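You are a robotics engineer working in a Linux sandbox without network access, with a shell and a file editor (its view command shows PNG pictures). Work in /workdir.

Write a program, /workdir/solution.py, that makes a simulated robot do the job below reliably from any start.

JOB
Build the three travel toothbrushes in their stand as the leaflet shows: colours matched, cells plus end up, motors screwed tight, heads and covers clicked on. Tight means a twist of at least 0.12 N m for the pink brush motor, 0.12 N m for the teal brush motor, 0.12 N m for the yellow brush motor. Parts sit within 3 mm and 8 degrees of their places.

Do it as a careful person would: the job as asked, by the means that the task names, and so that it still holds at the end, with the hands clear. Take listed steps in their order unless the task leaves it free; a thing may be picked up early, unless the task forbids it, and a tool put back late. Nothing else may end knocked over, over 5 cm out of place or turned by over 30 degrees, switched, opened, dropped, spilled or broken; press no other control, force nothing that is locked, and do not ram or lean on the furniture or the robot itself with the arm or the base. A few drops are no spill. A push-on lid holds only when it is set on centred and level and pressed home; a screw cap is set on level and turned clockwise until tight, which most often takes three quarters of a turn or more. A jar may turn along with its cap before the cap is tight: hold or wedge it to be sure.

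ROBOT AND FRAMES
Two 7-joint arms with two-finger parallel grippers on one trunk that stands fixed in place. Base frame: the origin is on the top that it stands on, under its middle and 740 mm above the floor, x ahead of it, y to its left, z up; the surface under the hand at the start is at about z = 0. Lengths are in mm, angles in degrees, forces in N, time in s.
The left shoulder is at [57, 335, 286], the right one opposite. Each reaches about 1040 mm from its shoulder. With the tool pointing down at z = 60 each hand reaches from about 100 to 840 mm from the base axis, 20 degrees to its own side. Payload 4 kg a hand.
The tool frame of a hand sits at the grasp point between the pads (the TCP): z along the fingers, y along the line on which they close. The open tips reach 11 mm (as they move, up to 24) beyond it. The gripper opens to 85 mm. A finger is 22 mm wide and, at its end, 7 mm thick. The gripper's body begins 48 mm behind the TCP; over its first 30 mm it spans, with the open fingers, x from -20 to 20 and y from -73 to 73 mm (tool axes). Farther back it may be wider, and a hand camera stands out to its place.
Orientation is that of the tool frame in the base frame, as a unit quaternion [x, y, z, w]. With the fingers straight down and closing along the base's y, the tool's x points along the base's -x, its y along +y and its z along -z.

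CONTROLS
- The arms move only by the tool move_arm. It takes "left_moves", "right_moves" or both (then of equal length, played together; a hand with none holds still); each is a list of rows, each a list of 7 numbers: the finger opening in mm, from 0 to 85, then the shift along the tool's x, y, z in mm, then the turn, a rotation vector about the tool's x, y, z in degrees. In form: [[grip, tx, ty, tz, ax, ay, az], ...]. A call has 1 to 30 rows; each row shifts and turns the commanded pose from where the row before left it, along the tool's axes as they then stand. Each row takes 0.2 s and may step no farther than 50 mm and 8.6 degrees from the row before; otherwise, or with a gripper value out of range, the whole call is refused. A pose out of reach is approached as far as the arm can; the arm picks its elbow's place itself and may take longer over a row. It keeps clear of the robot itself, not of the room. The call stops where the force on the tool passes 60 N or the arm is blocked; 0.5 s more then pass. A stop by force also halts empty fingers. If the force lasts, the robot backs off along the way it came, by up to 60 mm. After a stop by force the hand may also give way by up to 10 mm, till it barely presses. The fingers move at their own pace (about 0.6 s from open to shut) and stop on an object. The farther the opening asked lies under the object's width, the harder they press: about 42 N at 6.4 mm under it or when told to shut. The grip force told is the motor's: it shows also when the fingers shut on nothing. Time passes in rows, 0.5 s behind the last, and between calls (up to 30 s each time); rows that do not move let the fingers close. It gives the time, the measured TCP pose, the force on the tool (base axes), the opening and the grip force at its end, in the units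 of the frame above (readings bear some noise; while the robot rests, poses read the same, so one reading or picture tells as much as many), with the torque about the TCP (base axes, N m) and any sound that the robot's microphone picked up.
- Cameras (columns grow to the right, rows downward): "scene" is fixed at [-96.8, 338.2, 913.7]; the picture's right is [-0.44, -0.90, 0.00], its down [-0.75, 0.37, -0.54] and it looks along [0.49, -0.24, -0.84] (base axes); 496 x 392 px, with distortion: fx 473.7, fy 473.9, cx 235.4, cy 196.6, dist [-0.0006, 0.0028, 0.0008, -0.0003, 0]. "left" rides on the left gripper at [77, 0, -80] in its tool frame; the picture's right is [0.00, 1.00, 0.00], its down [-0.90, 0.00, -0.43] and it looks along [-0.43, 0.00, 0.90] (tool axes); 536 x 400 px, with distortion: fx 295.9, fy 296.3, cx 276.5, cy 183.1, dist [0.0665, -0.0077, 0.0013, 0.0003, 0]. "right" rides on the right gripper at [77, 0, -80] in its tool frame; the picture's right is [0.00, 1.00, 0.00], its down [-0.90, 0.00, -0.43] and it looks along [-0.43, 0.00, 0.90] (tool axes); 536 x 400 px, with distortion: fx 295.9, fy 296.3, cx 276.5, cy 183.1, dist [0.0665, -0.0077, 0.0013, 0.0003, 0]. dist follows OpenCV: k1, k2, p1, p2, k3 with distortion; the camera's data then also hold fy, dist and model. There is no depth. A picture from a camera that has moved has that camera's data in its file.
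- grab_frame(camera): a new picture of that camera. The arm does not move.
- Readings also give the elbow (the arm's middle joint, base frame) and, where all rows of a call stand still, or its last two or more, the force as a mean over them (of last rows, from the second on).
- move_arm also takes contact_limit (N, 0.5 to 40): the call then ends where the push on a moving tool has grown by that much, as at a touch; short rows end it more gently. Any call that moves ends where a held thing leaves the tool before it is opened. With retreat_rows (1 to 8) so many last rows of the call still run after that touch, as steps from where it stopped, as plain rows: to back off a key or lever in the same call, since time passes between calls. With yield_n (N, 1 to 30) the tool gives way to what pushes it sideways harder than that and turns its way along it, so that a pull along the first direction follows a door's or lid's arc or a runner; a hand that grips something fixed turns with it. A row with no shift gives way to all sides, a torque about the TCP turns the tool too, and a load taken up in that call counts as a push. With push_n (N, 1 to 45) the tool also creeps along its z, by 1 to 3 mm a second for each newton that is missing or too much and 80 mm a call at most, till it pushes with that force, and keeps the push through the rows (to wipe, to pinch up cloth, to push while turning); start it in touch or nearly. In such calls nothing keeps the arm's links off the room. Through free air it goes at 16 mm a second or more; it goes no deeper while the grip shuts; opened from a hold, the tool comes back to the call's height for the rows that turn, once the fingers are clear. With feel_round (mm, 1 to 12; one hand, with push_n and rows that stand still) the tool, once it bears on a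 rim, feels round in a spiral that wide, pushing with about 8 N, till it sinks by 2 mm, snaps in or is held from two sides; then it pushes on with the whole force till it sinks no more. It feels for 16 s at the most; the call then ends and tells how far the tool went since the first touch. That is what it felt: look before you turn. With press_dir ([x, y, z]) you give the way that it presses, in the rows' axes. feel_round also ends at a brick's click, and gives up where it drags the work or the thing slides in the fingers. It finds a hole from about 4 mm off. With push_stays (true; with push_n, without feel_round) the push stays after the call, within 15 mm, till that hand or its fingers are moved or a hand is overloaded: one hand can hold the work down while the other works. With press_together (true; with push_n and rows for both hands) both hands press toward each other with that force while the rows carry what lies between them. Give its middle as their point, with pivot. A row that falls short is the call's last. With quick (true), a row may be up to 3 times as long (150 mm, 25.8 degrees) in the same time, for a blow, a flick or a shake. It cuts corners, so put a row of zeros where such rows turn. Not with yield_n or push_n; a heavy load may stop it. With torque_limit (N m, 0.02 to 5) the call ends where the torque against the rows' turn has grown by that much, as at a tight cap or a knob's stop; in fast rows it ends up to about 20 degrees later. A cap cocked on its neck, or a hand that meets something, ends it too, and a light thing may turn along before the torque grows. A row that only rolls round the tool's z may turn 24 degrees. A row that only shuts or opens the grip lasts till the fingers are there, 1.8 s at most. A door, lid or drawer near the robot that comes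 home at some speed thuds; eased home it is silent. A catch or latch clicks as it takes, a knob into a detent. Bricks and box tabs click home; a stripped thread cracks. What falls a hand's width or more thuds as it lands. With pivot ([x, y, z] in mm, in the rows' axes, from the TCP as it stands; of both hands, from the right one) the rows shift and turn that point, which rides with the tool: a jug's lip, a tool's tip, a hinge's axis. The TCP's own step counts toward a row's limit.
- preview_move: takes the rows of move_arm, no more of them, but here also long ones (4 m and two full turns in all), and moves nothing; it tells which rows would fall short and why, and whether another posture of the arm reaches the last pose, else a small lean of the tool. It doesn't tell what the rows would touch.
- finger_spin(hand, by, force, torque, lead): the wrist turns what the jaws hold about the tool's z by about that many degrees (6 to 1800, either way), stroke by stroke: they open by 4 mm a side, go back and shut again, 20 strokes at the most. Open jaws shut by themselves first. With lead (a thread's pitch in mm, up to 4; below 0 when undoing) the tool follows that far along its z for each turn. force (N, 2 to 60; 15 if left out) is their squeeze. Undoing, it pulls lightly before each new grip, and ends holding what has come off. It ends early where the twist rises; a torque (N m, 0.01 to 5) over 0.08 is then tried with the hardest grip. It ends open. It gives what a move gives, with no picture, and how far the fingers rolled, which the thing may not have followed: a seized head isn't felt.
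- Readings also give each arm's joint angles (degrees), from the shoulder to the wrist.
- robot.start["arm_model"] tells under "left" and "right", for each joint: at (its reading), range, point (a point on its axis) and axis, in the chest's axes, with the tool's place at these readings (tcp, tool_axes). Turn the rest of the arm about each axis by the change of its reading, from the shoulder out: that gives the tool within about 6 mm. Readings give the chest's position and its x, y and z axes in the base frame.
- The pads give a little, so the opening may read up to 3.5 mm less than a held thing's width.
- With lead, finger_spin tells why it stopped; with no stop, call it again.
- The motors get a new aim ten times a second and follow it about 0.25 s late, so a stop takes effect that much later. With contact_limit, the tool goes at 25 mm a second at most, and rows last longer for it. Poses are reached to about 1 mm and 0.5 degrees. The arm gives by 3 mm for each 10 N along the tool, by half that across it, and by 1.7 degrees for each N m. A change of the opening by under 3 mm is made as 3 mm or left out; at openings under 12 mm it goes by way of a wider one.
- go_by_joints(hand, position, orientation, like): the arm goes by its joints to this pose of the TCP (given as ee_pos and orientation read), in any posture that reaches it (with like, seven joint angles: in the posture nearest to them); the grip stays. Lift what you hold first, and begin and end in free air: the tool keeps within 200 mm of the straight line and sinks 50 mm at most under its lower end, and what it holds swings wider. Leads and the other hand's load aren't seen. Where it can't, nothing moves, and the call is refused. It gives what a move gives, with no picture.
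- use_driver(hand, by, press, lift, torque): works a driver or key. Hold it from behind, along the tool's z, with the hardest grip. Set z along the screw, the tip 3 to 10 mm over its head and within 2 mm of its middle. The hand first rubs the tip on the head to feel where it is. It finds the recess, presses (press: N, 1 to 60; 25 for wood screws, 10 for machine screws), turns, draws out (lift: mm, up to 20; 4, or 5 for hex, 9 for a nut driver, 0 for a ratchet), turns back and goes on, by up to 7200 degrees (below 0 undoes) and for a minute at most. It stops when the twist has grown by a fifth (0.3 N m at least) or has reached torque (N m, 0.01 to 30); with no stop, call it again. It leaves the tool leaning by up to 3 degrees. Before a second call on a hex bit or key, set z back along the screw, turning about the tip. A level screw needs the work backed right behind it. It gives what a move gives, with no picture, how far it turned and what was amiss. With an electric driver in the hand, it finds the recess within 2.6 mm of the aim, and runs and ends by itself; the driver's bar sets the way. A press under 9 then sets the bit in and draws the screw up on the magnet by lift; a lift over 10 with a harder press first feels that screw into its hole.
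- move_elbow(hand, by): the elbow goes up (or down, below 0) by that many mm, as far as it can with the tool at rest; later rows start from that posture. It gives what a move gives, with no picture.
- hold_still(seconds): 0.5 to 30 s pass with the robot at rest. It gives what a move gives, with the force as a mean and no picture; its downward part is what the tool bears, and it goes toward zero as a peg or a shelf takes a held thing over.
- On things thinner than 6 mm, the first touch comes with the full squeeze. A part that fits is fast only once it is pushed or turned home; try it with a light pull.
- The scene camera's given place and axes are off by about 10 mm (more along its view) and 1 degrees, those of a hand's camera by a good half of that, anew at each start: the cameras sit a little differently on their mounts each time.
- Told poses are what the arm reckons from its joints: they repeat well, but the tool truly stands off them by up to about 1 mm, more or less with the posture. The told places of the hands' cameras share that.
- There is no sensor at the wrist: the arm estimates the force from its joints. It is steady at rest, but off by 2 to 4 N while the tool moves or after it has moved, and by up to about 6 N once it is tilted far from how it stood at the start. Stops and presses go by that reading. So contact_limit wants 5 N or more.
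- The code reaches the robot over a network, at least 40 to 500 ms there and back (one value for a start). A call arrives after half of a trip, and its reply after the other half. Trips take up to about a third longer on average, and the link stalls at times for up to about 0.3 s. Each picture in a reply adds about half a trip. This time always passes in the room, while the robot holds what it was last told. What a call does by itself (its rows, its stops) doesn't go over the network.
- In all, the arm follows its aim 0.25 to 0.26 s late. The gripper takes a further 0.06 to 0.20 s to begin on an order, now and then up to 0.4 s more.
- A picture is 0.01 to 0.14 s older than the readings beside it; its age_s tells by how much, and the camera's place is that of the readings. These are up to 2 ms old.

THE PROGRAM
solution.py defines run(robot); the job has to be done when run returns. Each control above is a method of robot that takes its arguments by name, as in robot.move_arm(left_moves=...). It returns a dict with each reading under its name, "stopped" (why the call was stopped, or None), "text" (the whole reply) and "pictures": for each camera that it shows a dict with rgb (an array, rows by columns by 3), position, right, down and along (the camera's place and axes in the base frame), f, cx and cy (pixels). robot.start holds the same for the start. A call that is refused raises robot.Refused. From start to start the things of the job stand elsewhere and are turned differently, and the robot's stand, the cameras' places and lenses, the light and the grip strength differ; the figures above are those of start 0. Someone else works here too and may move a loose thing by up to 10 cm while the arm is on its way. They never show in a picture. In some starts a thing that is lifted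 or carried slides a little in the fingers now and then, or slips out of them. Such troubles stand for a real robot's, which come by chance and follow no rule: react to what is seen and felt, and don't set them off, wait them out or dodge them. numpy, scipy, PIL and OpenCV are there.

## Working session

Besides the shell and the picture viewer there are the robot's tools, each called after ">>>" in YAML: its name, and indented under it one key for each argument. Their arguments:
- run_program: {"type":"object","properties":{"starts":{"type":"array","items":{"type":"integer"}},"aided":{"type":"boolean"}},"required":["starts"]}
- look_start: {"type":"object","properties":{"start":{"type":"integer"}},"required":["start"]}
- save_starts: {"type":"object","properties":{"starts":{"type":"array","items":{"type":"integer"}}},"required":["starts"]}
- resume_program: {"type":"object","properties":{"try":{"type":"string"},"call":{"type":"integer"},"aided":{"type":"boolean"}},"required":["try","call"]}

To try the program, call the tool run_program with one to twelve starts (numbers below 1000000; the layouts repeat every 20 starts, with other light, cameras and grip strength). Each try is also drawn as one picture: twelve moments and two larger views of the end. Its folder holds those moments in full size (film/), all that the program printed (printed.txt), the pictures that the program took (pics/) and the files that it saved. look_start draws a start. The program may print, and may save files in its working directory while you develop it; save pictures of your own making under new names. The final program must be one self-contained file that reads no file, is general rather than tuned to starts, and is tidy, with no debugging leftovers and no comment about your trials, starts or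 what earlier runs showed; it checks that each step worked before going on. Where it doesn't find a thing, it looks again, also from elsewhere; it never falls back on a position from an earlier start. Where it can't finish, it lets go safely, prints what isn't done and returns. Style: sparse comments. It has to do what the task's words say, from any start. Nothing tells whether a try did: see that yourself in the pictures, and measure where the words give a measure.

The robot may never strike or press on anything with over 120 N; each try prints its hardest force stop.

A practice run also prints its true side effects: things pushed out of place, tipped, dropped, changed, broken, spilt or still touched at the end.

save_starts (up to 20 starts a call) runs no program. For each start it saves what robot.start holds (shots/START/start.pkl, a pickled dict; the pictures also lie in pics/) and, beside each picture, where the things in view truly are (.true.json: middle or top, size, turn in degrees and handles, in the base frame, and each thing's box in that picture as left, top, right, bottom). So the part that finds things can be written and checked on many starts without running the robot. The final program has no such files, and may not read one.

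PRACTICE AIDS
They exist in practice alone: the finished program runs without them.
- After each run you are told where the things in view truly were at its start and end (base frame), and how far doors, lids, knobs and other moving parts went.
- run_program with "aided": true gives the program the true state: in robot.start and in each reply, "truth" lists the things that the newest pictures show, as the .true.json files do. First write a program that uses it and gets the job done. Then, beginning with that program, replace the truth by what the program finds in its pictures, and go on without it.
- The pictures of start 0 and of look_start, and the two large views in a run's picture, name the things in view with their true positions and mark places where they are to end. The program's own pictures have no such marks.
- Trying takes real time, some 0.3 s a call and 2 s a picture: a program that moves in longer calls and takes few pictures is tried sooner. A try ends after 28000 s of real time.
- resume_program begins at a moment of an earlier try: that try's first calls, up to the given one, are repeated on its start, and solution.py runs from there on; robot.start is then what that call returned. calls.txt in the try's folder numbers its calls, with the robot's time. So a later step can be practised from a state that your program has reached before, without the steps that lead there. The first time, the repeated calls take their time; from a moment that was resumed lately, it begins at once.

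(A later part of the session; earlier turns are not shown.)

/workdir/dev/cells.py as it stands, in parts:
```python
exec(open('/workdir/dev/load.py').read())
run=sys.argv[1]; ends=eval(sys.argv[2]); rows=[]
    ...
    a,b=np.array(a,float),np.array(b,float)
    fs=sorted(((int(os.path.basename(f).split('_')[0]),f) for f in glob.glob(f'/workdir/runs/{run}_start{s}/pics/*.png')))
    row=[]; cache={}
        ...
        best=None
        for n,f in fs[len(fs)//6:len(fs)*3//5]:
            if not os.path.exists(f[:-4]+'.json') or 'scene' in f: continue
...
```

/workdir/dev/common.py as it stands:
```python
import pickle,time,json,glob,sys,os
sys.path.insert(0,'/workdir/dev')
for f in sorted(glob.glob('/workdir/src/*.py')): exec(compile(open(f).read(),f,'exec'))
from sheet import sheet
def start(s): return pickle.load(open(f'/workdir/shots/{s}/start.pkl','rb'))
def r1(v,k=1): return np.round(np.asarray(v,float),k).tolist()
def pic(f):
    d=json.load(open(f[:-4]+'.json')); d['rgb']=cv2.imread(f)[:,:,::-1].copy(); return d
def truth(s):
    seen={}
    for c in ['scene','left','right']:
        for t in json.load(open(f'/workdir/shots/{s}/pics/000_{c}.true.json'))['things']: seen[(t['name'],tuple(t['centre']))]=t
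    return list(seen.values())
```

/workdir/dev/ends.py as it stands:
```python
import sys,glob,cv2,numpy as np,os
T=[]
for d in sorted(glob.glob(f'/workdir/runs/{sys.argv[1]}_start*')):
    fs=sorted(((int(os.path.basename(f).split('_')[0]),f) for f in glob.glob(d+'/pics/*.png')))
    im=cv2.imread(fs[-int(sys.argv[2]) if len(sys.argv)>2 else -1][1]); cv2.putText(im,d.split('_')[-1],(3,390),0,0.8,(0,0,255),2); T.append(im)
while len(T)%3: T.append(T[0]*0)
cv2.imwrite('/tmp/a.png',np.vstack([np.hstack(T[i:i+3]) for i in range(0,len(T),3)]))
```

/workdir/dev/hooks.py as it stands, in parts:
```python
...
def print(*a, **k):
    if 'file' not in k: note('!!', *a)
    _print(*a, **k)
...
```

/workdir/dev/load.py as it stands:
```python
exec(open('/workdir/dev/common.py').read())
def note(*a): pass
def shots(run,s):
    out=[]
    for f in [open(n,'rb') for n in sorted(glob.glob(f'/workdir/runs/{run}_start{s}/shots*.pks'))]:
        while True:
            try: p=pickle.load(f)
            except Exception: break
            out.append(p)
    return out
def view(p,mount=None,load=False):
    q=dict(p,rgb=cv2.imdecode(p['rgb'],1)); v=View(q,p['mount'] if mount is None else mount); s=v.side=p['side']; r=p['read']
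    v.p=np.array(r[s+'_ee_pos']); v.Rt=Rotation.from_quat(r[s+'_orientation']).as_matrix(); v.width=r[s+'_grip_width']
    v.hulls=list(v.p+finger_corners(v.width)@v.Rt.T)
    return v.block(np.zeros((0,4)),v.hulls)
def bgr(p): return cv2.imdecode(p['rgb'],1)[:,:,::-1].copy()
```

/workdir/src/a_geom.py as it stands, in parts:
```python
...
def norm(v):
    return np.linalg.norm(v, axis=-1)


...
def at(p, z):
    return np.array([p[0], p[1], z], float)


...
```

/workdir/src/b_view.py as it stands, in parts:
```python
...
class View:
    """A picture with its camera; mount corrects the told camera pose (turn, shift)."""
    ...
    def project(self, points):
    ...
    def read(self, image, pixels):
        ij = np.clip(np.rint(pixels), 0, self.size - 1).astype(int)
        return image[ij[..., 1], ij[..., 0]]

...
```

View /tmp/a.png

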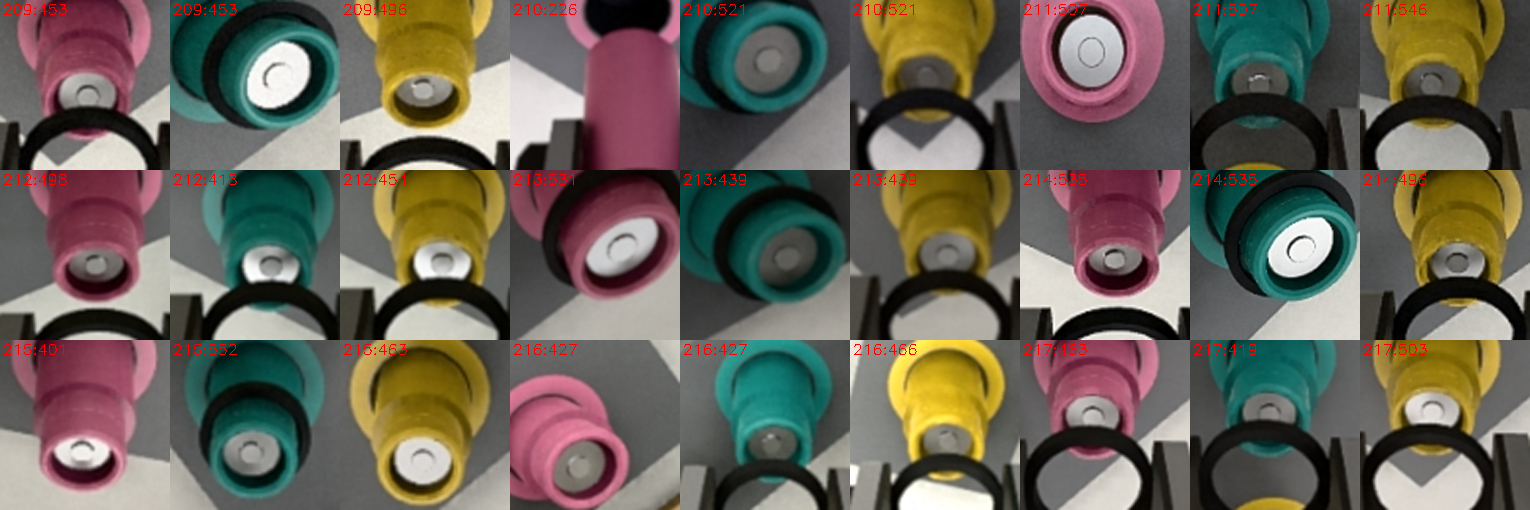

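>>> run_program:
  starts: [218,219,220,221,222,223,224,225,226]

```text
start 218: the program ran to its end; ended at 2352 s after 1237 calls; force stops 0; side effects: none; picture: runs/037_start218/film.png
truly, at the start (base frame, mm): stone toothbrush stand middle [374.0, 125.0, 12.0], turned -5.0 degrees; pink brush handle middle [787.0, 109.0, 29.0], turned -99.0 degrees; battery cell middle [772.0, -106.0, 25.0], turned -116.0 degrees; black seal ring middle [718.0, 16.0, 19.0], turned 180.0 degrees; teal brush handle middle [525.0, -96.0, 29.0], turned -165.0 degrees; battery cell middle [688.0, -36.0, 33.0], turned 100.0 degrees; black seal ring middle [660.0, 16.0, 19.0], turned 180.0 degrees; yellow brush handle middle [536.0, -49.0, 29.0], turned -6.0 degrees; battery cell middle [436.0, -19.0, 25.0], turned 177.0 degrees; black seal ring middle [602.0, 16.0, 19.0], turned 180.0 degrees; pink brush motor middle [-26.0, 109.0, 13.0], turned 124.0 degrees; pink brush head middle [146.0, -44.0, 42.0], turned -178.0 degrees; pink brush cover middle [302.0, 7.0, 13.0], turned -49.0 degrees; teal brush motor middle [262.0, 274.0, 13.0], turned 85.0 degrees; teal brush head middle [88.0, -46.0, 42.0], turned -178.0 degrees; teal brush cover middle [345.0, -92.0, 13.0], turned -117.0 degrees
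truly, at the end (base frame, mm): stone toothbrush stand middle [376.0, 125.0, 12.0], turned -5.0 degrees; pink brush handle middle [306.0, 131.0, 33.0], turned 67.0 degrees; black seal ring middle [306.0, 131.0, 50.0], turned -159.0 degrees; teal brush handle middle [376.0, 126.0, 33.0], turned -83.0 degrees; black seal ring middle [446.0, 119.0, 50.0], turned -172.0 degrees; yellow brush handle middle [446.0, 119.0, 33.0], turned 19.0 degrees; black seal ring middle [376.0, 126.0, 50.0], turned 173.0 degrees; pink brush motor middle [306.0, 131.0, 83.0], turned -177.0 degrees; pink brush head middle [306.0, 131.0, 134.0], turned -147.0 degrees; pink brush cover middle [306.0, 131.0, 134.0], turned -120.0 degrees; teal brush motor middle [376.0, 126.0, 83.0], turned 65.0 degrees; teal brush head middle [376.0, 126.0, 134.0], turned -133.0 degrees; teal brush cover middle [376.0, 126.0, 134.0], turned -110.0 degrees; yellow brush motor middle [446.0, 119.0, 83.0], turned -85.0 degrees; yellow brush head middle [446.0, 119.0, 134.0], turned -89.0 degrees; yellow brush cover middle [446.0, 119.0, 134.0], turned -90.0 degrees
pink brush, handle: the pink handle has slid in the fingers
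yellow brush, cell: the part slipped out of the fingers
All three toothbrushes are built.

start 219: the program ran to its end; ended at 2612 s after 1416 calls; force stops 0; side effects: none; picture: runs/037_start219/film.png
truly, at the start (base frame, mm): stone toothbrush stand middle [315.0, 68.0, 12.0], turned -95.0 degrees; pink brush handle middle [743.0, -21.0, 29.0], turned -178.0 degrees; battery cell middle [784.0, 122.0, 25.0], turned -173.0 degrees; black seal ring middle [656.0, -57.0, 19.0], turned 171.0 degrees; teal brush handle middle [788.0, 82.0, 29.0], turned -74.0 degrees; battery cell middle [716.0, 68.0, 25.0], turned -98.0 degrees; black seal ring middle [599.0, -47.0, 19.0], turned 171.0 degrees; yellow brush handle middle [672.0, 37.0, 29.0], turned 168.0 degrees; battery cell middle [460.0, -86.0, 25.0], turned 154.0 degrees; black seal ring middle [541.0, -38.0, 19.0], turned 171.0 degrees; pink brush motor middle [416.0, -11.0, 13.0], turned 80.0 degrees; pink brush head middle [160.0, 16.0, 42.0], turned -180.0 degrees; pink brush cover middle [366.0, -87.0, 13.0], turned -175.0 degrees; teal brush head middle [102.0, 16.0, 42.0], turned -180.0 degrees; teal brush cover middle [-2.0, -128.0, 13.0], turned -51.0 degrees; yellow brush motor middle [236.0, -107.0, 13.0], turned 134.0 degrees
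truly, at the end (base frame, mm): stone toothbrush stand middle [318.0, 69.0, 12.0], turned -95.0 degrees; pink brush handle middle [324.0, 139.0, 33.0], turned -65.0 degrees; black seal ring middle [325.0, 139.0, 50.0], turned -130.0 degrees; teal brush handle middle [318.0, 69.0, 33.0], turned -160.0 degrees; black seal ring middle [313.0, 0.0, 50.0], turned 143.0 degrees; yellow brush handle middle [313.0, 0.0, 33.0], turned 138.0 degrees; black seal ring middle [318.0, 70.0, 50.0], turned 130.0 degrees; pink brush motor middle [324.0, 139.0, 83.0], turned 7.0 degrees; pink brush head middle [324.0, 139.0, 134.0], turned -90.0 degrees; pink brush cover middle [324.0, 139.0, 134.0], turned 30.0 degrees; teal brush motor middle [318.0, 69.0, 83.0], turned -21.0 degrees; teal brush head middle [318.0, 70.0, 134.0], turned 158.0 degrees; teal brush cover middle [318.0, 69.0, 134.0], turned -104.0 degrees; yellow brush motor middle [313.0, 0.0, 83.0], turned -17.0 degrees; yellow brush head middle [313.0, 0.0, 135.0], turned 165.0 degrees; yellow brush cover middle [313.0, 0.0, 134.0], turned -21.0 degrees
yellow brush, handle: the yellow handle has slid in the fingers
pink brush, ring: the ring has slid in the fingers
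pink brush, ring: the ring isn't between the fingers
pink brush, ring: the ring isn't where it was
pink brush, head: the pink head has slid in the fingers
All three toothbrushes are built.

start 220: the program ran to its end; ended at 2507 s after 1396 calls; force stops 0; side effects: none; picture: runs/037_start220/film.png
truly, at the start (base frame, mm): stone toothbrush stand middle [438.0, 73.0, 12.0], turned -4.0 degrees; pink brush handle middle [448.0, -1.0, 29.0], turned -146.0 degrees; battery cell middle [650.0, 126.0, 25.0], turned -49.0 degrees; black seal ring middle [718.0, 16.0, 19.0], turned 180.0 degrees; teal brush handle middle [481.0, -85.0, 29.0], turned 86.0 degrees; battery cell middle [646.0, -23.0, 33.0], turned 38.0 degrees; black seal ring middle [660.0, 16.0, 19.0], turned 180.0 degrees; yellow brush handle middle [748.0, 95.0, 29.0], turned 164.0 degrees; battery cell middle [589.0, 147.0, 25.0], turned -99.0 degrees; black seal ring middle [602.0, 16.0, 19.0], turned 180.0 degrees; pink brush motor middle [221.0, 206.0, 13.0], turned 139.0 degrees; pink brush head middle [174.0, 29.0, 42.0], turned -173.0 degrees; pink brush cover middle [320.0, -32.0, 13.0], turned 78.0 degrees; teal brush motor middle [111.0, 159.0, 13.0], turned -26.0 degrees; teal brush head middle [117.0, 22.0, 42.0], turned -173.0 degrees; teal brush cover middle [406.0, -56.0, 13.0], turned -7.0 degrees
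truly, at the end (base frame, mm): stone toothbrush stand middle [439.0, 72.0, 12.0], turned -4.0 degrees; pink brush handle middle [369.0, 76.0, 33.0], turned -129.0 degrees; black seal ring middle [369.0, 76.0, 50.0], turned 118.0 degrees; teal brush handle middle [439.0, 72.0, 33.0], turned 113.0 degrees; yellow brush handle middle [509.0, 68.0, 33.0], turned 135.0 degrees; black seal ring middle [438.0, 71.0, 50.0], turned -171.0 degrees; pink brush motor middle [369.0, 76.0, 83.0], turned 177.0 degrees; pink brush head middle [369.0, 76.0, 134.0], turned -128.0 degrees; pink brush cover middle [369.0, 76.0, 134.0], turned -116.0 degrees; teal brush motor middle [439.0, 72.0, 83.0], turned -117.0 degrees; teal brush head middle [439.0, 72.0, 134.0], turned 165.0 degrees; teal brush cover middle [439.0, 72.0, 134.0], turned -105.0 degrees; yellow brush motor middle [509.0, 68.0, 83.0], turned 69.0 degrees; yellow brush head middle [509.0, 68.0, 134.0], turned -130.0 degrees; yellow brush cover middle [509.0, 68.0, 134.0], turned 67.0 degrees
pink brush, motor: the pink motor has slid in the fingers
teal brush, head: the teal head has slid in the fingers
teal brush, head: the part slipped out of the fingers
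teal brush, head: the teal head has slid in the fingers
All three toothbrushes are built.

start 221: the program ran to its end; ended at 2458 s after 1301 calls; force stops 0; side effects: none; picture: runs/037_start221/film.png
truly, at the start (base frame, mm): stone toothbrush stand middle [462.0, 67.0, 12.0], turned -85.0 degrees; pink brush handle middle [329.0, -94.0, 29.0], turned 26.0 degrees; battery cell middle [46.0, -159.0, 25.0], turned -18.0 degrees; black seal ring middle [110.0, -62.0, 19.0], turned -4.0 degrees; teal brush handle middle [276.0, 150.0, 29.0], turned -154.0 degrees; battery cell middle [215.0, -281.0, 25.0], turned 148.0 degrees; black seal ring middle [168.0, -65.0, 19.0], turned -4.0 degrees; yellow brush handle middle [235.0, -186.0, 29.0], turned 166.0 degrees; battery cell middle [411.0, -69.0, 25.0], turned 164.0 degrees; black seal ring middle [226.0, -69.0, 19.0], turned -4.0 degrees; pink brush motor middle [438.0, -192.0, 13.0], turned 171.0 degrees; pink brush head middle [640.0, -16.0, 42.0], turned 0.0 degrees; pink brush cover middle [702.0, 188.0, 13.0], turned -82.0 degrees; teal brush motor middle [763.0, -145.0, 13.0], turned 135.0 degrees; teal brush head middle [698.0, -16.0, 42.0], turned 0.0 degrees; teal brush cover middle [812.0, 44.0, 13.0], turned -82.0 degrees
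truly, at the end (base frame, mm): stone toothbrush stand middle [465.0, 67.0, 12.0], turned -85.0 degrees; pink brush handle middle [459.0, 136.0, 33.0], turned 120.0 degrees; black seal ring middle [459.0, 136.0, 50.0], turned 76.0 degrees; teal brush handle middle [465.0, 68.0, 33.0], turned -172.0 degrees; black seal ring middle [472.0, -2.0, 50.0], turned 74.0 degrees; yellow brush handle middle [472.0, -2.0, 33.0], turned -162.0 degrees; black seal ring middle [465.0, 67.0, 50.0], turned 33.0 degrees; pink brush motor middle [459.0, 136.0, 83.0], turned 15.0 degrees; pink brush head middle [459.0, 136.0, 134.0], turned 0.0 degrees; pink brush cover middle [459.0, 136.0, 134.0], turned -178.0 degrees; teal brush motor middle [465.0, 68.0, 83.0], turned -101.0 degrees; teal brush head middle [466.0, 68.0, 134.0], turned 15.0 degrees; teal brush cover middle [465.0, 68.0, 134.0], turned 152.0 degrees; yellow brush motor middle [472.0, -2.0, 83.0], turned -43.0 degrees; yellow brush head middle [472.0, -3.0, 134.0], turned 0.0 degrees; yellow brush cover middle [472.0, -2.0, 134.0], turned -73.0 degrees
All three toothbrushes are built.

start 222: the program ran to its end; ended at 2304 s after 1340 calls; force stops 0; side effects: none; picture: runs/037_start222/film.png
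truly, at the start (base frame, mm): stone toothbrush stand middle [465.0, -144.0, 12.0], turned 174.0 degrees; pink brush handle middle [687.0, 301.0, 29.0], turned 157.0 degrees; battery cell middle [785.0, -126.0, 25.0], turned 173.0 degrees; black seal ring middle [668.0, 4.0, 19.0], turned -180.0 degrees; teal brush handle middle [464.0, 93.0, 29.0], turned 6.0 degrees; battery cell middle [545.0, 143.0, 25.0], turned -129.0 degrees; black seal ring middle [610.0, 3.0, 19.0], turned -180.0 degrees; yellow brush handle middle [745.0, -10.0, 29.0], turned -177.0 degrees; battery cell middle [433.0, -71.0, 25.0], turned 85.0 degrees; black seal ring middle [552.0, 3.0, 19.0], turned -180.0 degrees; pink brush motor middle [325.0, 98.0, 13.0], turned -135.0 degrees; pink brush head middle [151.0, 12.0, 42.0], turned -172.0 degrees; pink brush cover middle [320.0, -20.0, 13.0], turned -17.0 degrees; teal brush motor middle [258.0, 310.0, 13.0], turned 74.0 degrees; teal brush head middle [94.0, 4.0, 42.0], turned -172.0 degrees; teal brush cover middle [215.0, 221.0, 13.0], turned 150.0 degrees
truly, at the end (base frame, mm): stone toothbrush stand middle [465.0, -146.0, 12.0], turned 174.0 degrees; pink brush handle middle [536.0, -153.0, 33.0], turned 116.0 degrees; black seal ring middle [395.0, -138.0, 50.0], turned 168.0 degrees; teal brush handle middle [465.0, -146.0, 33.0], turned -4.0 degrees; black seal ring middle [535.0, -153.0, 50.0], turned 160.0 degrees; yellow brush handle middle [396.0, -138.0, 33.0], turned 147.0 degrees; black seal ring middle [465.0, -146.0, 50.0], turned 167.0 degrees; pink brush motor middle [536.0, -153.0, 83.0], turned 77.0 degrees; pink brush head middle [536.0, -153.0, 134.0], turned 150.0 degrees; pink brush cover middle [536.0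, -153.0, 134.0], turned 81.0 degrees; teal brush motor middle [465.0, -146.0, 83.0], turned -166.0 degrees; teal brush head middle [465.0, -146.0, 134.0], turned -105.0 degrees; teal brush cover middle [465.0, -146.0, 134.0], turned 89.0 degrees; yellow brush motor middle [396.0, -138.0, 83.0], turned 94.0 degrees; yellow brush head middle [396.0, -138.0, 134.0], turned -163.0 degrees; yellow brush cover middle [396.0, -138.0, 134.0], turned 111.0 degrees
pink brush, head: the pink head has slid in the fingers
pink brush, head: the pink head has slid in the fingers
All three toothbrushes are built.

start 223: the program ran to its end; ended at 2215 s after 1194 calls; force stops 0; side effects: none; picture: runs/037_start223/film.png
truly, at the start (base frame, mm): stone toothbrush stand middle [365.0, -114.0, 12.0], turned 0.0 degrees; pink brush handle middle [-46.0, -131.0, 29.0], turned 94.0 degrees; battery cell middle [128.0, 167.0, 25.0], turned 80.0 degrees; black seal ring middle [94.0, -98.0, 19.0], turned 1.0 degrees; teal brush handle middle [413.0, 113.0, 29.0], turned -8.0 degrees; battery cell middle [172.0, -38.0, 33.0], turned 159.0 degrees; black seal ring middle [152.0, -97.0, 19.0], turned 1.0 degrees; yellow brush handle middle [525.0, -192.0, 29.0], turned -78.0 degrees; battery cell middle [371.0, 46.0, 25.0], turned 142.0 degrees; black seal ring middle [210.0, -95.0, 19.0], turned 1.0 degrees; pink brush motor middle [594.0, -109.0, 13.0], turned 168.0 degrees; pink brush head middle [646.0, -26.0, 42.0], turned 1.0 degrees; pink brush cover middle [649.0, -113.0, 13.0], turned 49.0 degrees; teal brush motor middle [795.0, 81.0, 13.0], turned -161.0 degrees; teal brush head middle [704.0, -25.0, 42.0], turned 1.0 degrees; teal brush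 cover middle [646.0, -209.0, 13.0], turned 16.0 degrees
truly, at the end (base frame, mm): stone toothbrush stand middle [367.0, -114.0, 12.0], turned 0.0 degrees; pink brush handle middle [297.0, -113.0, 33.0], turned 173.0 degrees; battery cell middle [436.0, -114.0, 33.0], turned 59.0 degrees; black seal ring middle [437.0, -114.0, 50.0], turned 72.0 degrees; teal brush handle middle [367.0, -114.0, 33.0], turned -50.0 degrees; battery cell middle [297.0, -114.0, 33.0], turned 170.0 degrees; black seal ring middle [296.0, -113.0, 50.0], turned 20.0 degrees; yellow brush handle middle [437.0, -114.0, 33.0], turned -66.0 degrees; black seal ring middle [367.0, -114.0, 50.0], turned 18.0 degrees; pink brush motor middle [297.0, -113.0, 83.0], turned 111.0 degrees; pink brush head middle [297.0, -114.0, 134.0], turned 17.0 degrees; pink brush cover middle [297.0, -113.0, 134.0], turned -100.0 degrees; teal brush motor middle [367.0, -114.0, 83.0], turned 29.0 degrees; teal brush head middle [367.0, -114.0, 134.0], turned 16.0 degrees; teal brush cover middle [367.0, -114.0, 134.0], turned 97.0 degrees; yellow brush motor middle [437.0, -114.0, 83.0], turned -53.0 degrees
All three toothbrushes are built.

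start 224: the program ran to its end; ended at 2554 s after 1234 calls; force stops 0; side effects: none; picture: runs/037_start224/film.png
truly, at the start (base frame, mm): stone toothbrush stand middle [329.0, 93.0, 12.0], turned -101.0 degrees; pink brush handle middle [545.0, 185.0, 29.0], turned -48.0 degrees; battery cell middle [728.0, 170.0, 25.0], turned 77.0 degrees; black seal ring middle [722.0, 40.0, 19.0], turned 175.0 degrees; teal brush handle middle [656.0, 117.0, 29.0], turned 143.0 degrees; battery cell middle [590.0, -94.0, 25.0], turned -133.0 degrees; black seal ring middle [665.0, 44.0, 19.0], turned 175.0 degrees; yellow brush handle middle [490.0, 26.0, 29.0], turned 12.0 degrees; battery cell middle [353.0, -95.0, 25.0], turned 135.0 degrees; black seal ring middle [607.0, 49.0, 19.0], turned 175.0 degrees; pink brush motor middle [104.0, -133.0, 13.0], turned -46.0 degrees; pink brush head middle [156.0, 31.0, 42.0], turned 178.0 degrees; pink brush cover middle [7.0, 121.0, 13.0], turned -136.0 degrees; teal brush motor middle [271.0, -107.0, 13.0], turned 140.0 degrees; teal brush head middle [98.0, 33.0, 42.0], turned 178.0 degrees; teal brush cover middle [504.0, -74.0, 13.0], turned 84.0 degrees
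truly, at the end (base frame, mm): stone toothbrush stand middle [329.0, 92.0, 12.0], turned -100.0 degrees; pink brush handle middle [342.0, 160.0, 33.0], turned -163.0 degrees; black seal ring middle [341.0, 160.0, 50.0], turned 150.0 degrees; teal brush handle middle [329.0, 92.0, 33.0], turned 104.0 degrees; black seal ring middle [317.0, 22.0, 50.0], turned 154.0 degrees; yellow brush handle middle [316.0, 23.0, 33.0], turned -27.0 degrees; black seal ring middle [329.0, 91.0, 50.0], turned 137.0 degrees; pink brush motor middle [342.0, 160.0, 83.0], turned 59.0 degrees; pink brush head middle [342.0, 161.0, 134.0], turned -167.0 degrees; pink brush cover middle [342.0, 160.0, 134.0], turned 53.0 degrees; teal brush motor middle [329.0, 92.0, 83.0], turned -102.0 degrees; teal brush head middle [329.0, 92.0, 134.0], turned -141.0 degrees; teal brush cover middle [329.0, 92.0, 134.0], turned -15.0 degrees; yellow brush motor middle [316.0, 23.0, 83.0], turned -39.0 degrees; yellow brush head middle [316.0, 23.0, 134.0], turned -167.0 degrees; yellow brush cover middle [316.0, 23.0, 134.0], turned -113.0 degrees
All three toothbrushes are built.

start 225: the program ran to its end; ended at 2308 s after 1286 calls; force stops 0; side effects: none; picture: runs/037_start225/film.png
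truly, at the start (base frame, mm): stone toothbrush stand middle [447.0, 81.0, 12.0], turned -109.0 degrees; pink brush handle middle [292.0, 110.0, 29.0], turned 166.0 degrees; battery cell middle [262.0, 381.0, 25.0], turned -148.0 degrees; black seal ring middle [387.0, 354.0, 19.0], turned -82.0 degrees; teal brush handle middle [244.0, 153.0, 29.0], turned 73.0 degrees; battery cell middle [233.0, 339.0, 25.0], turned 153.0 degrees; black seal ring middle [396.0, 297.0, 19.0], turned -82.0 degrees; yellow brush handle middle [250.0, 453.0, 29.0], turned 167.0 degrees; battery cell middle [208.0, 210.0, 25.0], turned -155.0 degrees; black seal ring middle [404.0, 239.0, 19.0], turned -82.0 degrees; pink brush motor middle [112.0, 41.0, 13.0], turned 6.0 degrees; pink brush head middle [326.0, -220.0, 42.0], turned -73.0 degrees; pink brush cover middle [482.0, -244.0, 13.0], turned 22.0 degrees; teal brush motor middle [270.0, 224.0, 13.0], turned -22.0 degrees; teal brush head middle [343.0, -275.0, 42.0], turned -73.0 degrees; teal brush cover middle [111.0, -117.0, 13.0], turned -137.0 degrees
truly, at the end (base frame, mm): stone toothbrush stand middle [446.0, 82.0, 12.0], turned -109.0 degrees; pink brush handle middle [469.0, 149.0, 33.0], turned 165.0 degrees; black seal ring middle [469.0, 149.0, 50.0], turned -102.0 degrees; teal brush handle middle [447.0, 82.0, 33.0], turned 46.0 degrees; black seal ring middle [423.0, 15.0, 50.0], turned -85.0 degrees; yellow brush handle middle [424.0, 15.0, 33.0], turned 134.0 degrees; black seal ring middle [446.0, 82.0, 50.0], turned -80.0 degrees; pink brush motor middle [469.0, 149.0, 83.0], turned 140.0 degrees; pink brush head middle [469.0, 148.0, 134.0], turned -44.0 degrees; pink brush cover middle [469.0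, 149.0, 134.0], turned 80.0 degrees; teal brush motor middle [447.0, 82.0, 83.0], turned 137.0 degrees; teal brush head middle [447.0, 82.0, 134.0], turned 148.0 degrees; teal brush cover middle [447.0, 82.0, 134.0], turned 76.0 degrees; yellow brush motor middle [424.0, 15.0, 83.0], turned -114.0 degrees; yellow brush head middle [424.0, 15.0, 134.0], turned -58.0 degrees; yellow brush cover middle [424.0, 15.0, 134.0], turned -175.0 degrees
teal brush, head: the teal head has slid in the fingers
yellow brush, cover: the yellow cover isn't between the fingers
All three toothbrushes are built.

start 226: the program ran to its end; ended at 3131 s after 1518 calls; force stops 0; side effects: none; picture: runs/037_start226/film.png
truly, at the start (base frame, mm): stone toothbrush stand middle [420.0, 131.0, 12.0], turned 105.0 degrees; pink brush handle middle [659.0, -93.0, 29.0], turned 149.0 degrees; battery cell middle [630.0, 114.0, 25.0], turned 27.0 degrees; black seal ring middle [718.0, 16.0, 19.0], turned 180.0 degrees; teal brush handle middle [546.0, 114.0, 29.0], turned -156.0 degrees; battery cell middle [693.0, 94.0, 25.0], turned -172.0 degrees; black seal ring middle [660.0, 16.0, 19.0], turned 180.0 degrees; yellow brush handle middle [398.0, -95.0, 29.0], turned -61.0 degrees; battery cell middle [578.0, 221.0, 25.0], turned -141.0 degrees; black seal ring middle [602.0, 16.0, 19.0], turned 180.0 degrees; pink brush motor middle [269.0, 159.0, 13.0], turned 57.0 degrees; pink brush head middle [160.0, 16.0, 42.0], turned -180.0 degrees; pink brush cover middle [283.0, 274.0, 13.0], turned 170.0 degrees; teal brush motor middle [318.0, -99.0, 13.0], turned -5.0 degrees; teal brush head middle [102.0, 16.0, 42.0], turned -180.0 degrees; teal brush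 cover middle [309.0, -10.0, 13.0], turned -1.0 degrees
truly, at the end (base frame, mm): stone toothbrush stand middle [421.0, 129.0, 12.0], turned 104.0 degrees; pink brush handle middle [438.0, 62.0, 33.0], turned 179.0 degrees; black seal ring middle [404.0, 196.0, 50.0], turned 141.0 degrees; teal brush handle middle [420.0, 129.0, 33.0], turned -144.0 degrees; yellow brush handle middle [404.0, 197.0, 33.0], turned 79.0 degrees; black seal ring middle [420.0, 128.0, 50.0], turned -163.0 degrees; pink brush motor middle [438.0, 62.0, 83.0], turned -123.0 degrees; pink brush head middle [438.0, 62.0, 134.0], turned 168.0 degrees; pink brush cover middle [438.0, 62.0, 134.0], turned -175.0 degrees; teal brush motor middle [420.0, 129.0, 83.0], turned -91.0 degrees; teal brush head middle [420.0, 129.0, 134.0], turned -139.0 degrees; teal brush cover middle [420.0, 129.0, 134.0], turned -96.0 degrees; yellow brush motor middle [404.0, 197.0, 83.0], turned 97.0 degrees; yellow brush head middle [404.0, 197.0, 134.0], turned -112.0 degrees; yellow brush cover middle [404.0, 197.0, 134.0], turned -121.0 degrees
yellow brush, handle: the part slipped out of the fingers
yellow brush, head: the yellow head has slid in the fingers
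teal brush, cover: the part slipped out of the fingers
teal brush, cover: the part slipped out of the fingers
All three toothbrushes are built.
```

```bash
cd /workdir && sed -i 's/for n,f in fs\[len(fs)\/\/6:len(fs)\*3\/\/5\]:/for n,f in [x for x in fs if 430<x[0]<680]:/' dev/cells.py && python3 dev/cells.py 036 "{210:((254,74),(225,-63))}" && cp /tmp/a.png /tmp/c1.png && python3 dev/cells.py 037 "{218:((306,131),(446,119)),219:((324,139),(313,0)),220:((369,76),(509,68)),221:((459,136),(472,-2)),222:((536,-153),(396,-138)),223:((297,-113),(437,-114)),224:((342,160),(316,23)),225:((469,149),(424,15)),226:((438,62),(404,197))}" && python3 -c "
import cv2,numpy as np
cv2.imwrite('/tmp/cells.png',np.vstack([cv2.imread('/tmp/c1.png'),cv2.imread('/tmp/a.png')]))" && python3 dev/ends.py 037
```

```text
(no output)
```

View /tmp/cells.png

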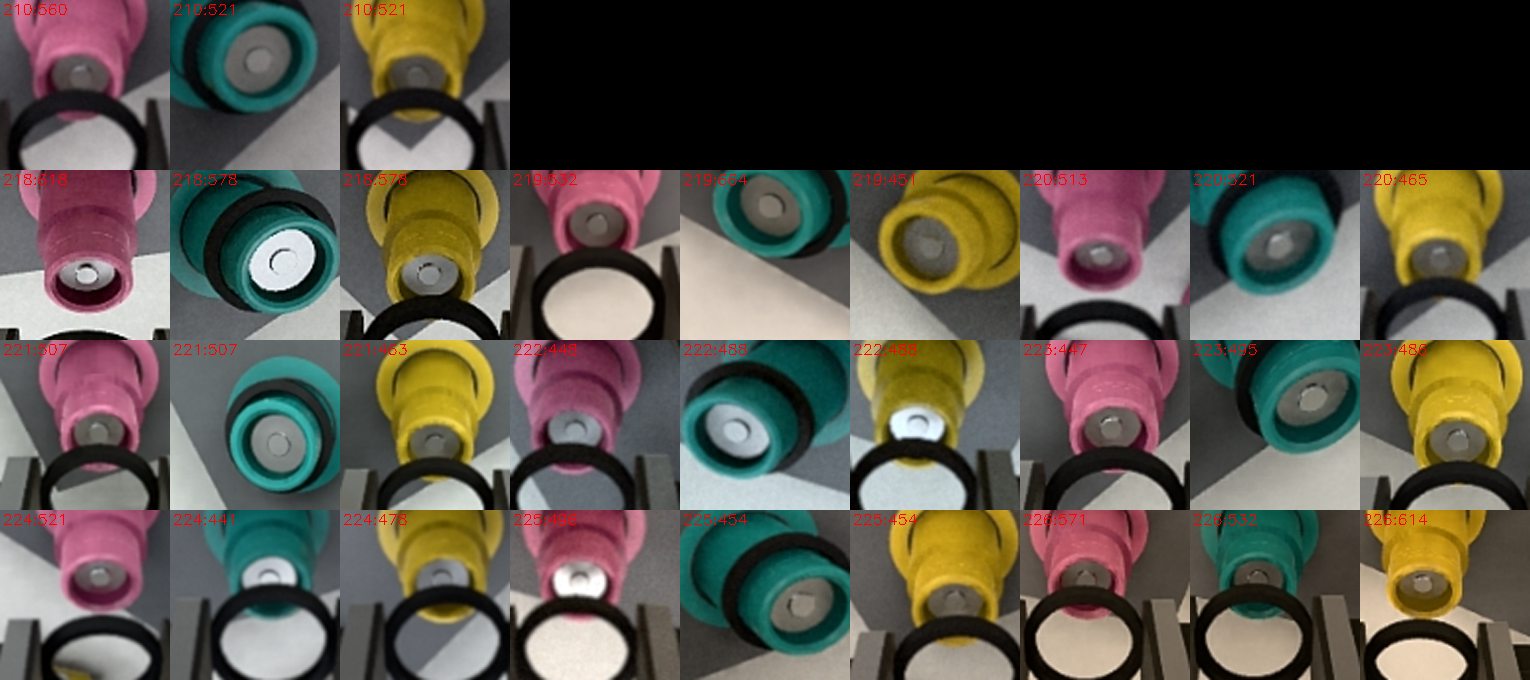

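View /tmp/a.png

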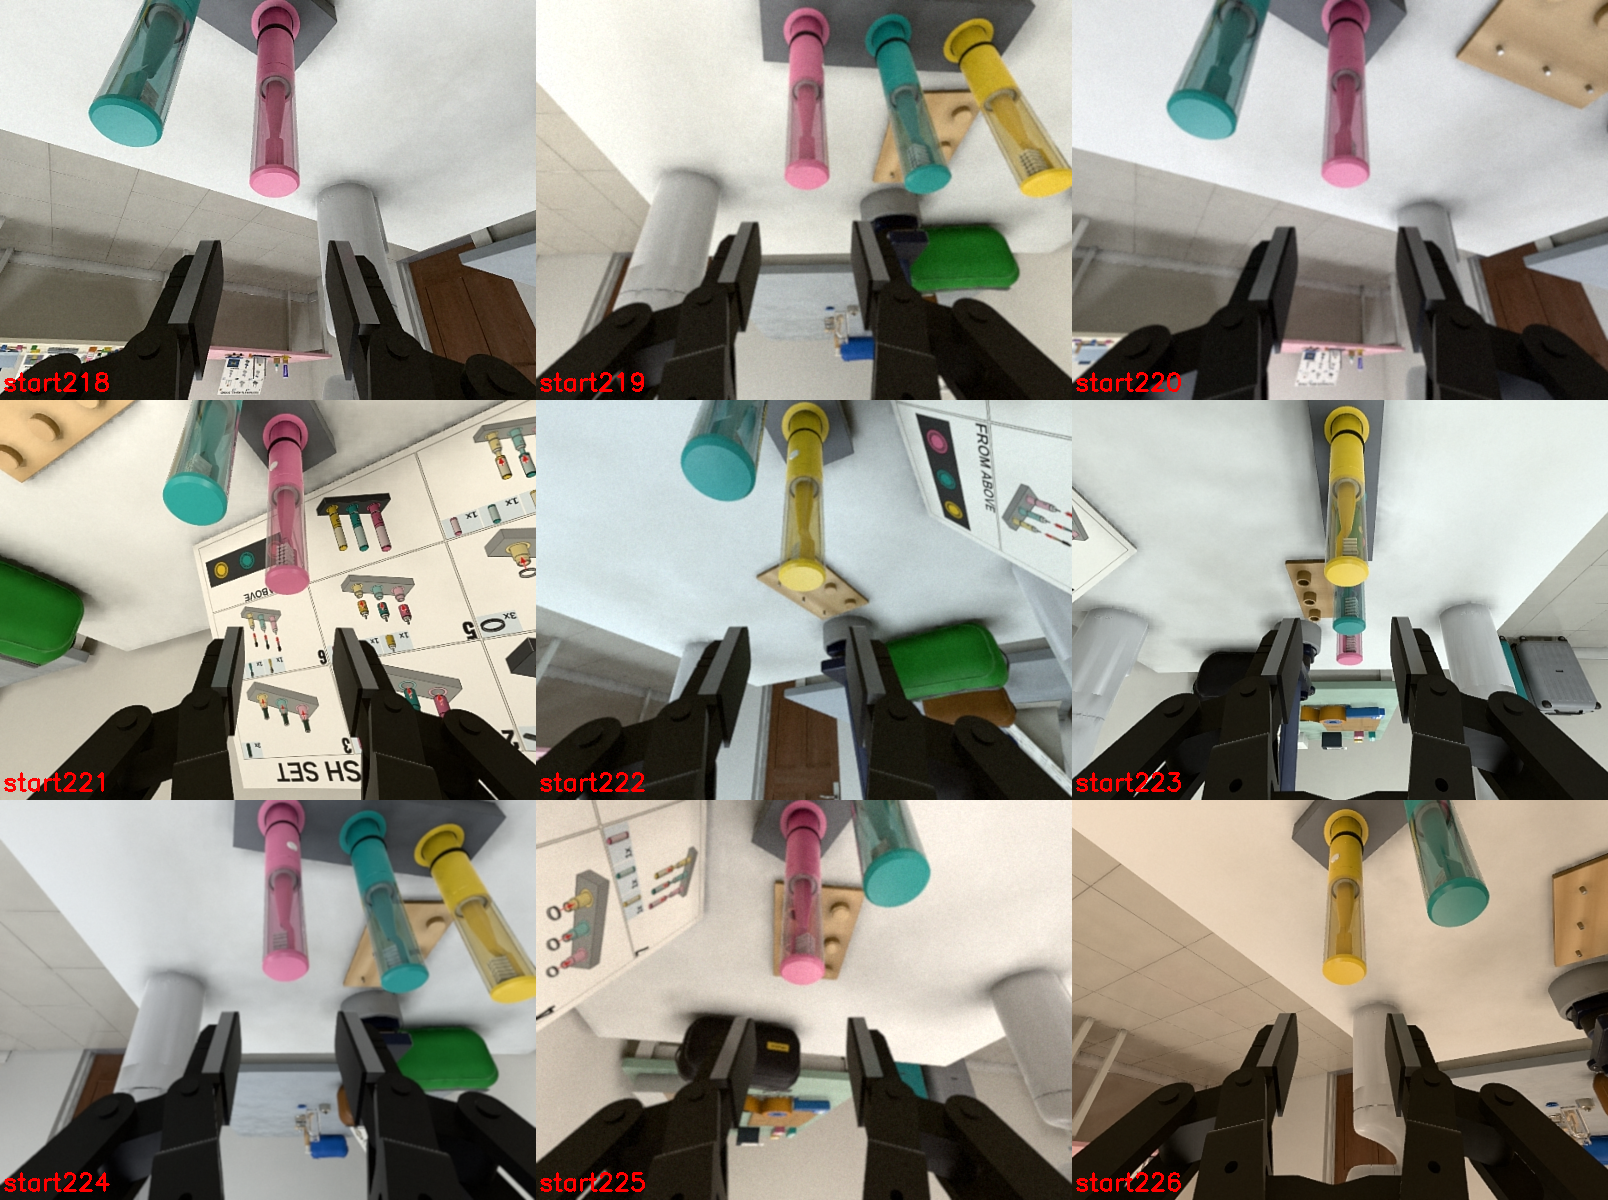

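```bash
cd /workdir && python3 - <<'EOF'
exec(open('/workdir/dev/load.py').read())
row=[]
for run,s,xy,col in (('036',215,(320,211),'yellow'),('036',217,(465,-209),'pink'),('036',217,(396,-193),'teal'),('037',220,(509,68),'yellow'),('037',226,(438,62),'pink')):
    fs=sorted(((int(os.path.basename(f).split('_')[0]),f) for f in glob.glob(f'/workdir/runs/{run}_start{s}/pics/*.png') if 'scene' not in f))[-45:]
    best=None
    for n,f in fs:
        v=View(pic(f)); c=v.project(at(xy,50)); x,y=c.astype(int)
        if 45<x<490 and 12<y<200:
            sc=abs(x-276)
            if best is None or sc<=best[0]: best=(sc,n,cv2.copyMakeBorder(v.rgb,45,45,45,45,0)[y:y+90,x:x+90,::-1])
    im=cv2.resize(best[2],(250,250),interpolation=cv2.INTER_CUBIC); cv2.putText(im,f"{s} {col} {best[1]}",(2,244),0,0.55,(0,0,255),2); row.append(im)
cv2.imwrite('/tmp/a.png',np.hstack(row))
EOF
cat dev/twist.py
```

```text
import re,sys,glob,ast
for f in sorted(glob.glob(f'/workdir/runs/{sys.argv[1]}_start*/log.txt')):
    out=[];cur=None
    for l in open(f):
        if '== ' in l: cur=[] if '== motor' in l else None; cur is not None and out.append(cur)
        elif cur is not None and 'TRUE [' in l:
            d={t[0]:t for t in ast.literal_eval(l[l.index('[(' ):])} if '[(' in l else {}
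            if 'motor' in d and 'handle' in d: cur.append((d['motor'][4]-d['handle'][4],d['motor'][2]))
    print(f.split('/')[-2],[(round(720+((c[-2][0]-c[-1][0])+180)%360-180),c[-2][1],c[-1][1]) for c in out if len(c)>1])
```

View /tmp/a.png

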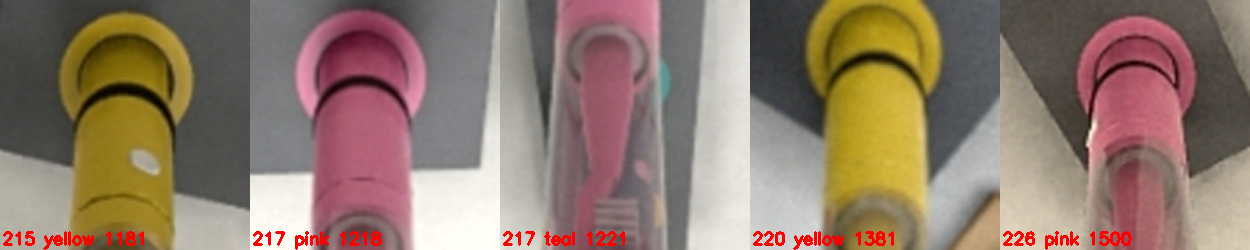

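View /workdir/runs/032_start207/film.png

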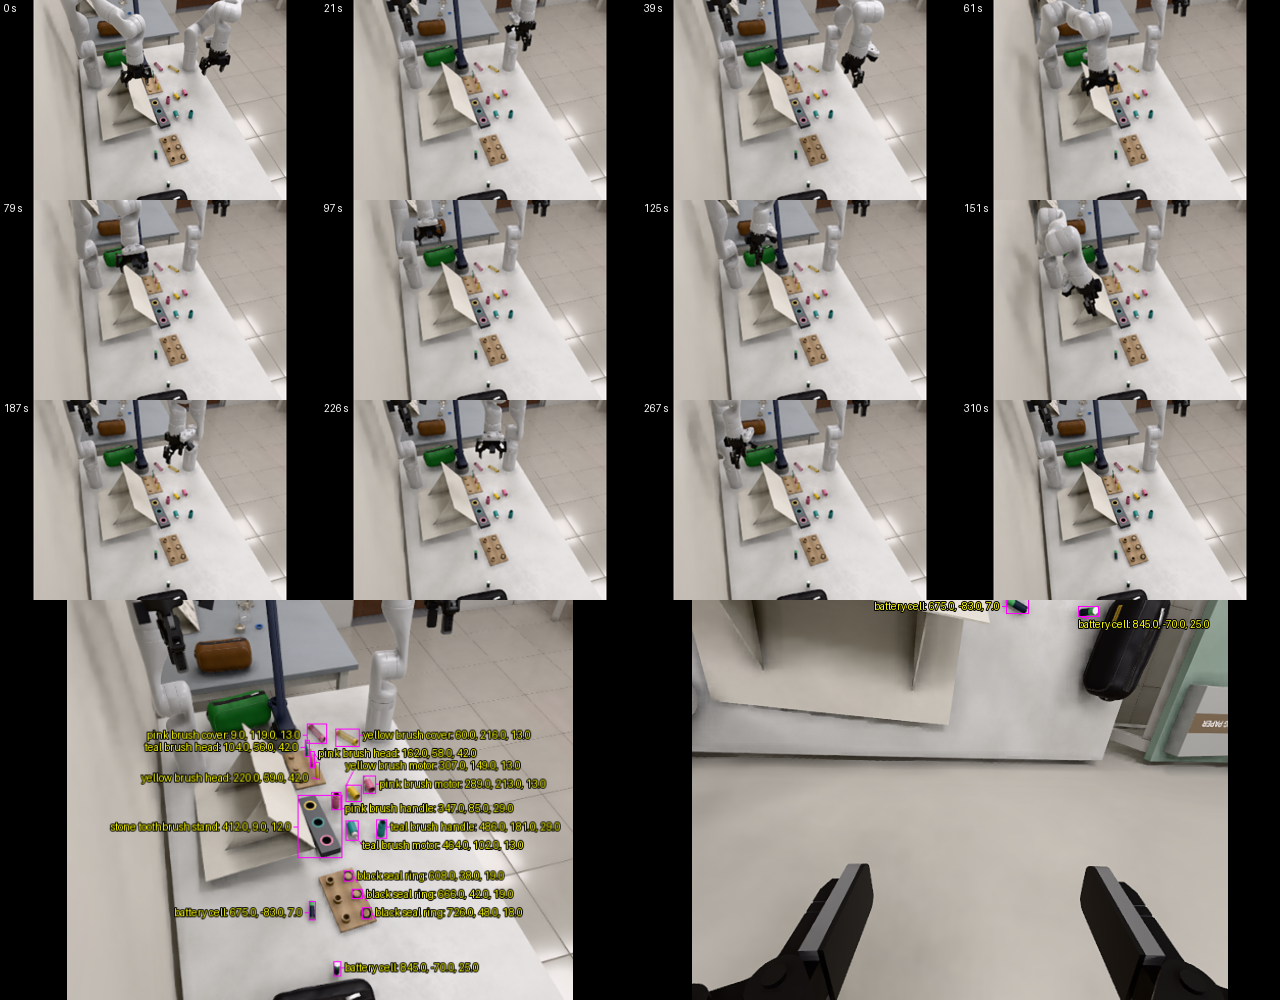

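```bash
cd /workdir && python3 dev/twist.py 034; python3 - <<'EOF'
import glob,re
for f in sorted(glob.glob('/workdir/runs/034_start*/log.txt')):
    m=[float(l.split()[-1]) for l in open(f) if ' stroke ' in l]
    print(f.split('/')[-2],[m[i:i+6] for i in range(0,len(m),6)][:3])
exec(open('/workdir/dev/load.py').read())
row=[]
fs=sorted(((int(os.path.basename(f).split('_')[0]),f) for f in glob.glob('/workdir/runs/036_start217/pics/*.png') if 'scene' not in f))
for n,f in [x for x in fs if 1000<x[0]<1130]:
    v=View(pic(f)); x,y=v.project(at((396,-193),50)).astype(int)
    if 200<x<350 and 12<y<120 and norm(v.eye-at((396,-193),50))<300:
        im=cv2.resize(cv2.copyMakeBorder(v.rgb,45,45,45,45,0)[y:y+90,x:x+90,::-1],(200,200),interpolation=cv2.INTER_CUBIC); row.append(im)
cv2.imwrite('/tmp/a.png',np.hstack(row[-5:]))
EOF
```

```text
034_start105 [(724, 56.0, 52.0), (722, 56.0, 52.0)]
034_start125 [(722, 56.0, 52.0), (723, 56.0, 52.0)]
034_start16 [(723, 56.0, 52.0), (723, 56.0, 52.0)]
034_start18 [(723, 56.0, 52.0), (728, 56.0, 52.0)]
034_start201 [(724, 56.0, 52.0), (726, 56.0, 52.0)]
034_start202 [(724, 52.0, 52.0), (723, 56.0, 52.0)]
034_start203 [(723, 56.0, 52.0), (724, 56.0, 52.0)]
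034_start204 [(724, 56.0, 52.0), (723, 56.0, 52.0)]
034_start205 [(721, 56.0, 52.0), (724, 56.0, 52.0)]
034_start105 [[-0.02, -0.04, -0.08, 0.04, 0.02, 0.1], [0.09, 0.1, 0.04, 0.03, 0.06, 0.1], [0.09, -0.03, -0.05, 0.1, 0.32, 0.11]]
034_start125 [[-0.04, 0.03, 0.05, 0.06, 0.06, 0.04], [0.01, 0.03, -0.03, 0.08, 0.01, 0.01], [0.0, 0.04, 0.08, 0.03, 0.07, -0.07]]
034_start16 [[-0.18, 0.01, -0.2, -0.06, -0.11, -0.04], [-0.01, 0.06, 0.14, -0.22, 0.04, -0.02], [-0.05, -0.12, -0.04, -0.16, -0.03, -0.13]]
034_start18 [[0.27, 0.01, 0.05, 0.16, 0.27, 0.01], [0.12, 0.0, 0.14, 0.06, 0.26, 0.19], [0.14, 0.09, 0.0, -0.03, 0.09, 0.06]]
034_start201 [[-0.11, 0.18, 0.1, -0.06, -0.04, 0.05], [0.13, 0.17, 0.04, 0.14, 0.24, 0.18], [-0.08, -0.24, -0.12, -0.08, 0.13, -0.02]]
034_start202 [[-0.04, 0.04, 0.04, 0.01, 0.19, -0.04], [0.09, 0.07, 0.04, 0.07, 0.06, 0.05], [0.09, 0.09, 0.04, 0.06, 0.06, 0.11]]
034_start203 [[-0.07, 0.03, -0.06, -0.14, 0.04, 0.13], [-0.13, -0.22, -0.14, -0.09, -0.07, -0.05], [-0.11, 0.05, -0.08, -0.12, 0.04, 0.02]]
034_start204 [[0.25, 0.22, 0.22, 0.28, 0.06, 0.26], [0.14, -0.1, 0.09, 0.17, 0.08, 0.14], [0.1, 0.05, 0.21, 0.08, 0.19, -0.02]]
034_start205 [[0.13, -0.08, -0.03, 0.03, 0.08, 0.07], [0.08, 0.07, 0.0, -0.04, 0.09, 0.2], [0.05, -0.01, -0.01, 0.06, -0.03, 0.04]]
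```

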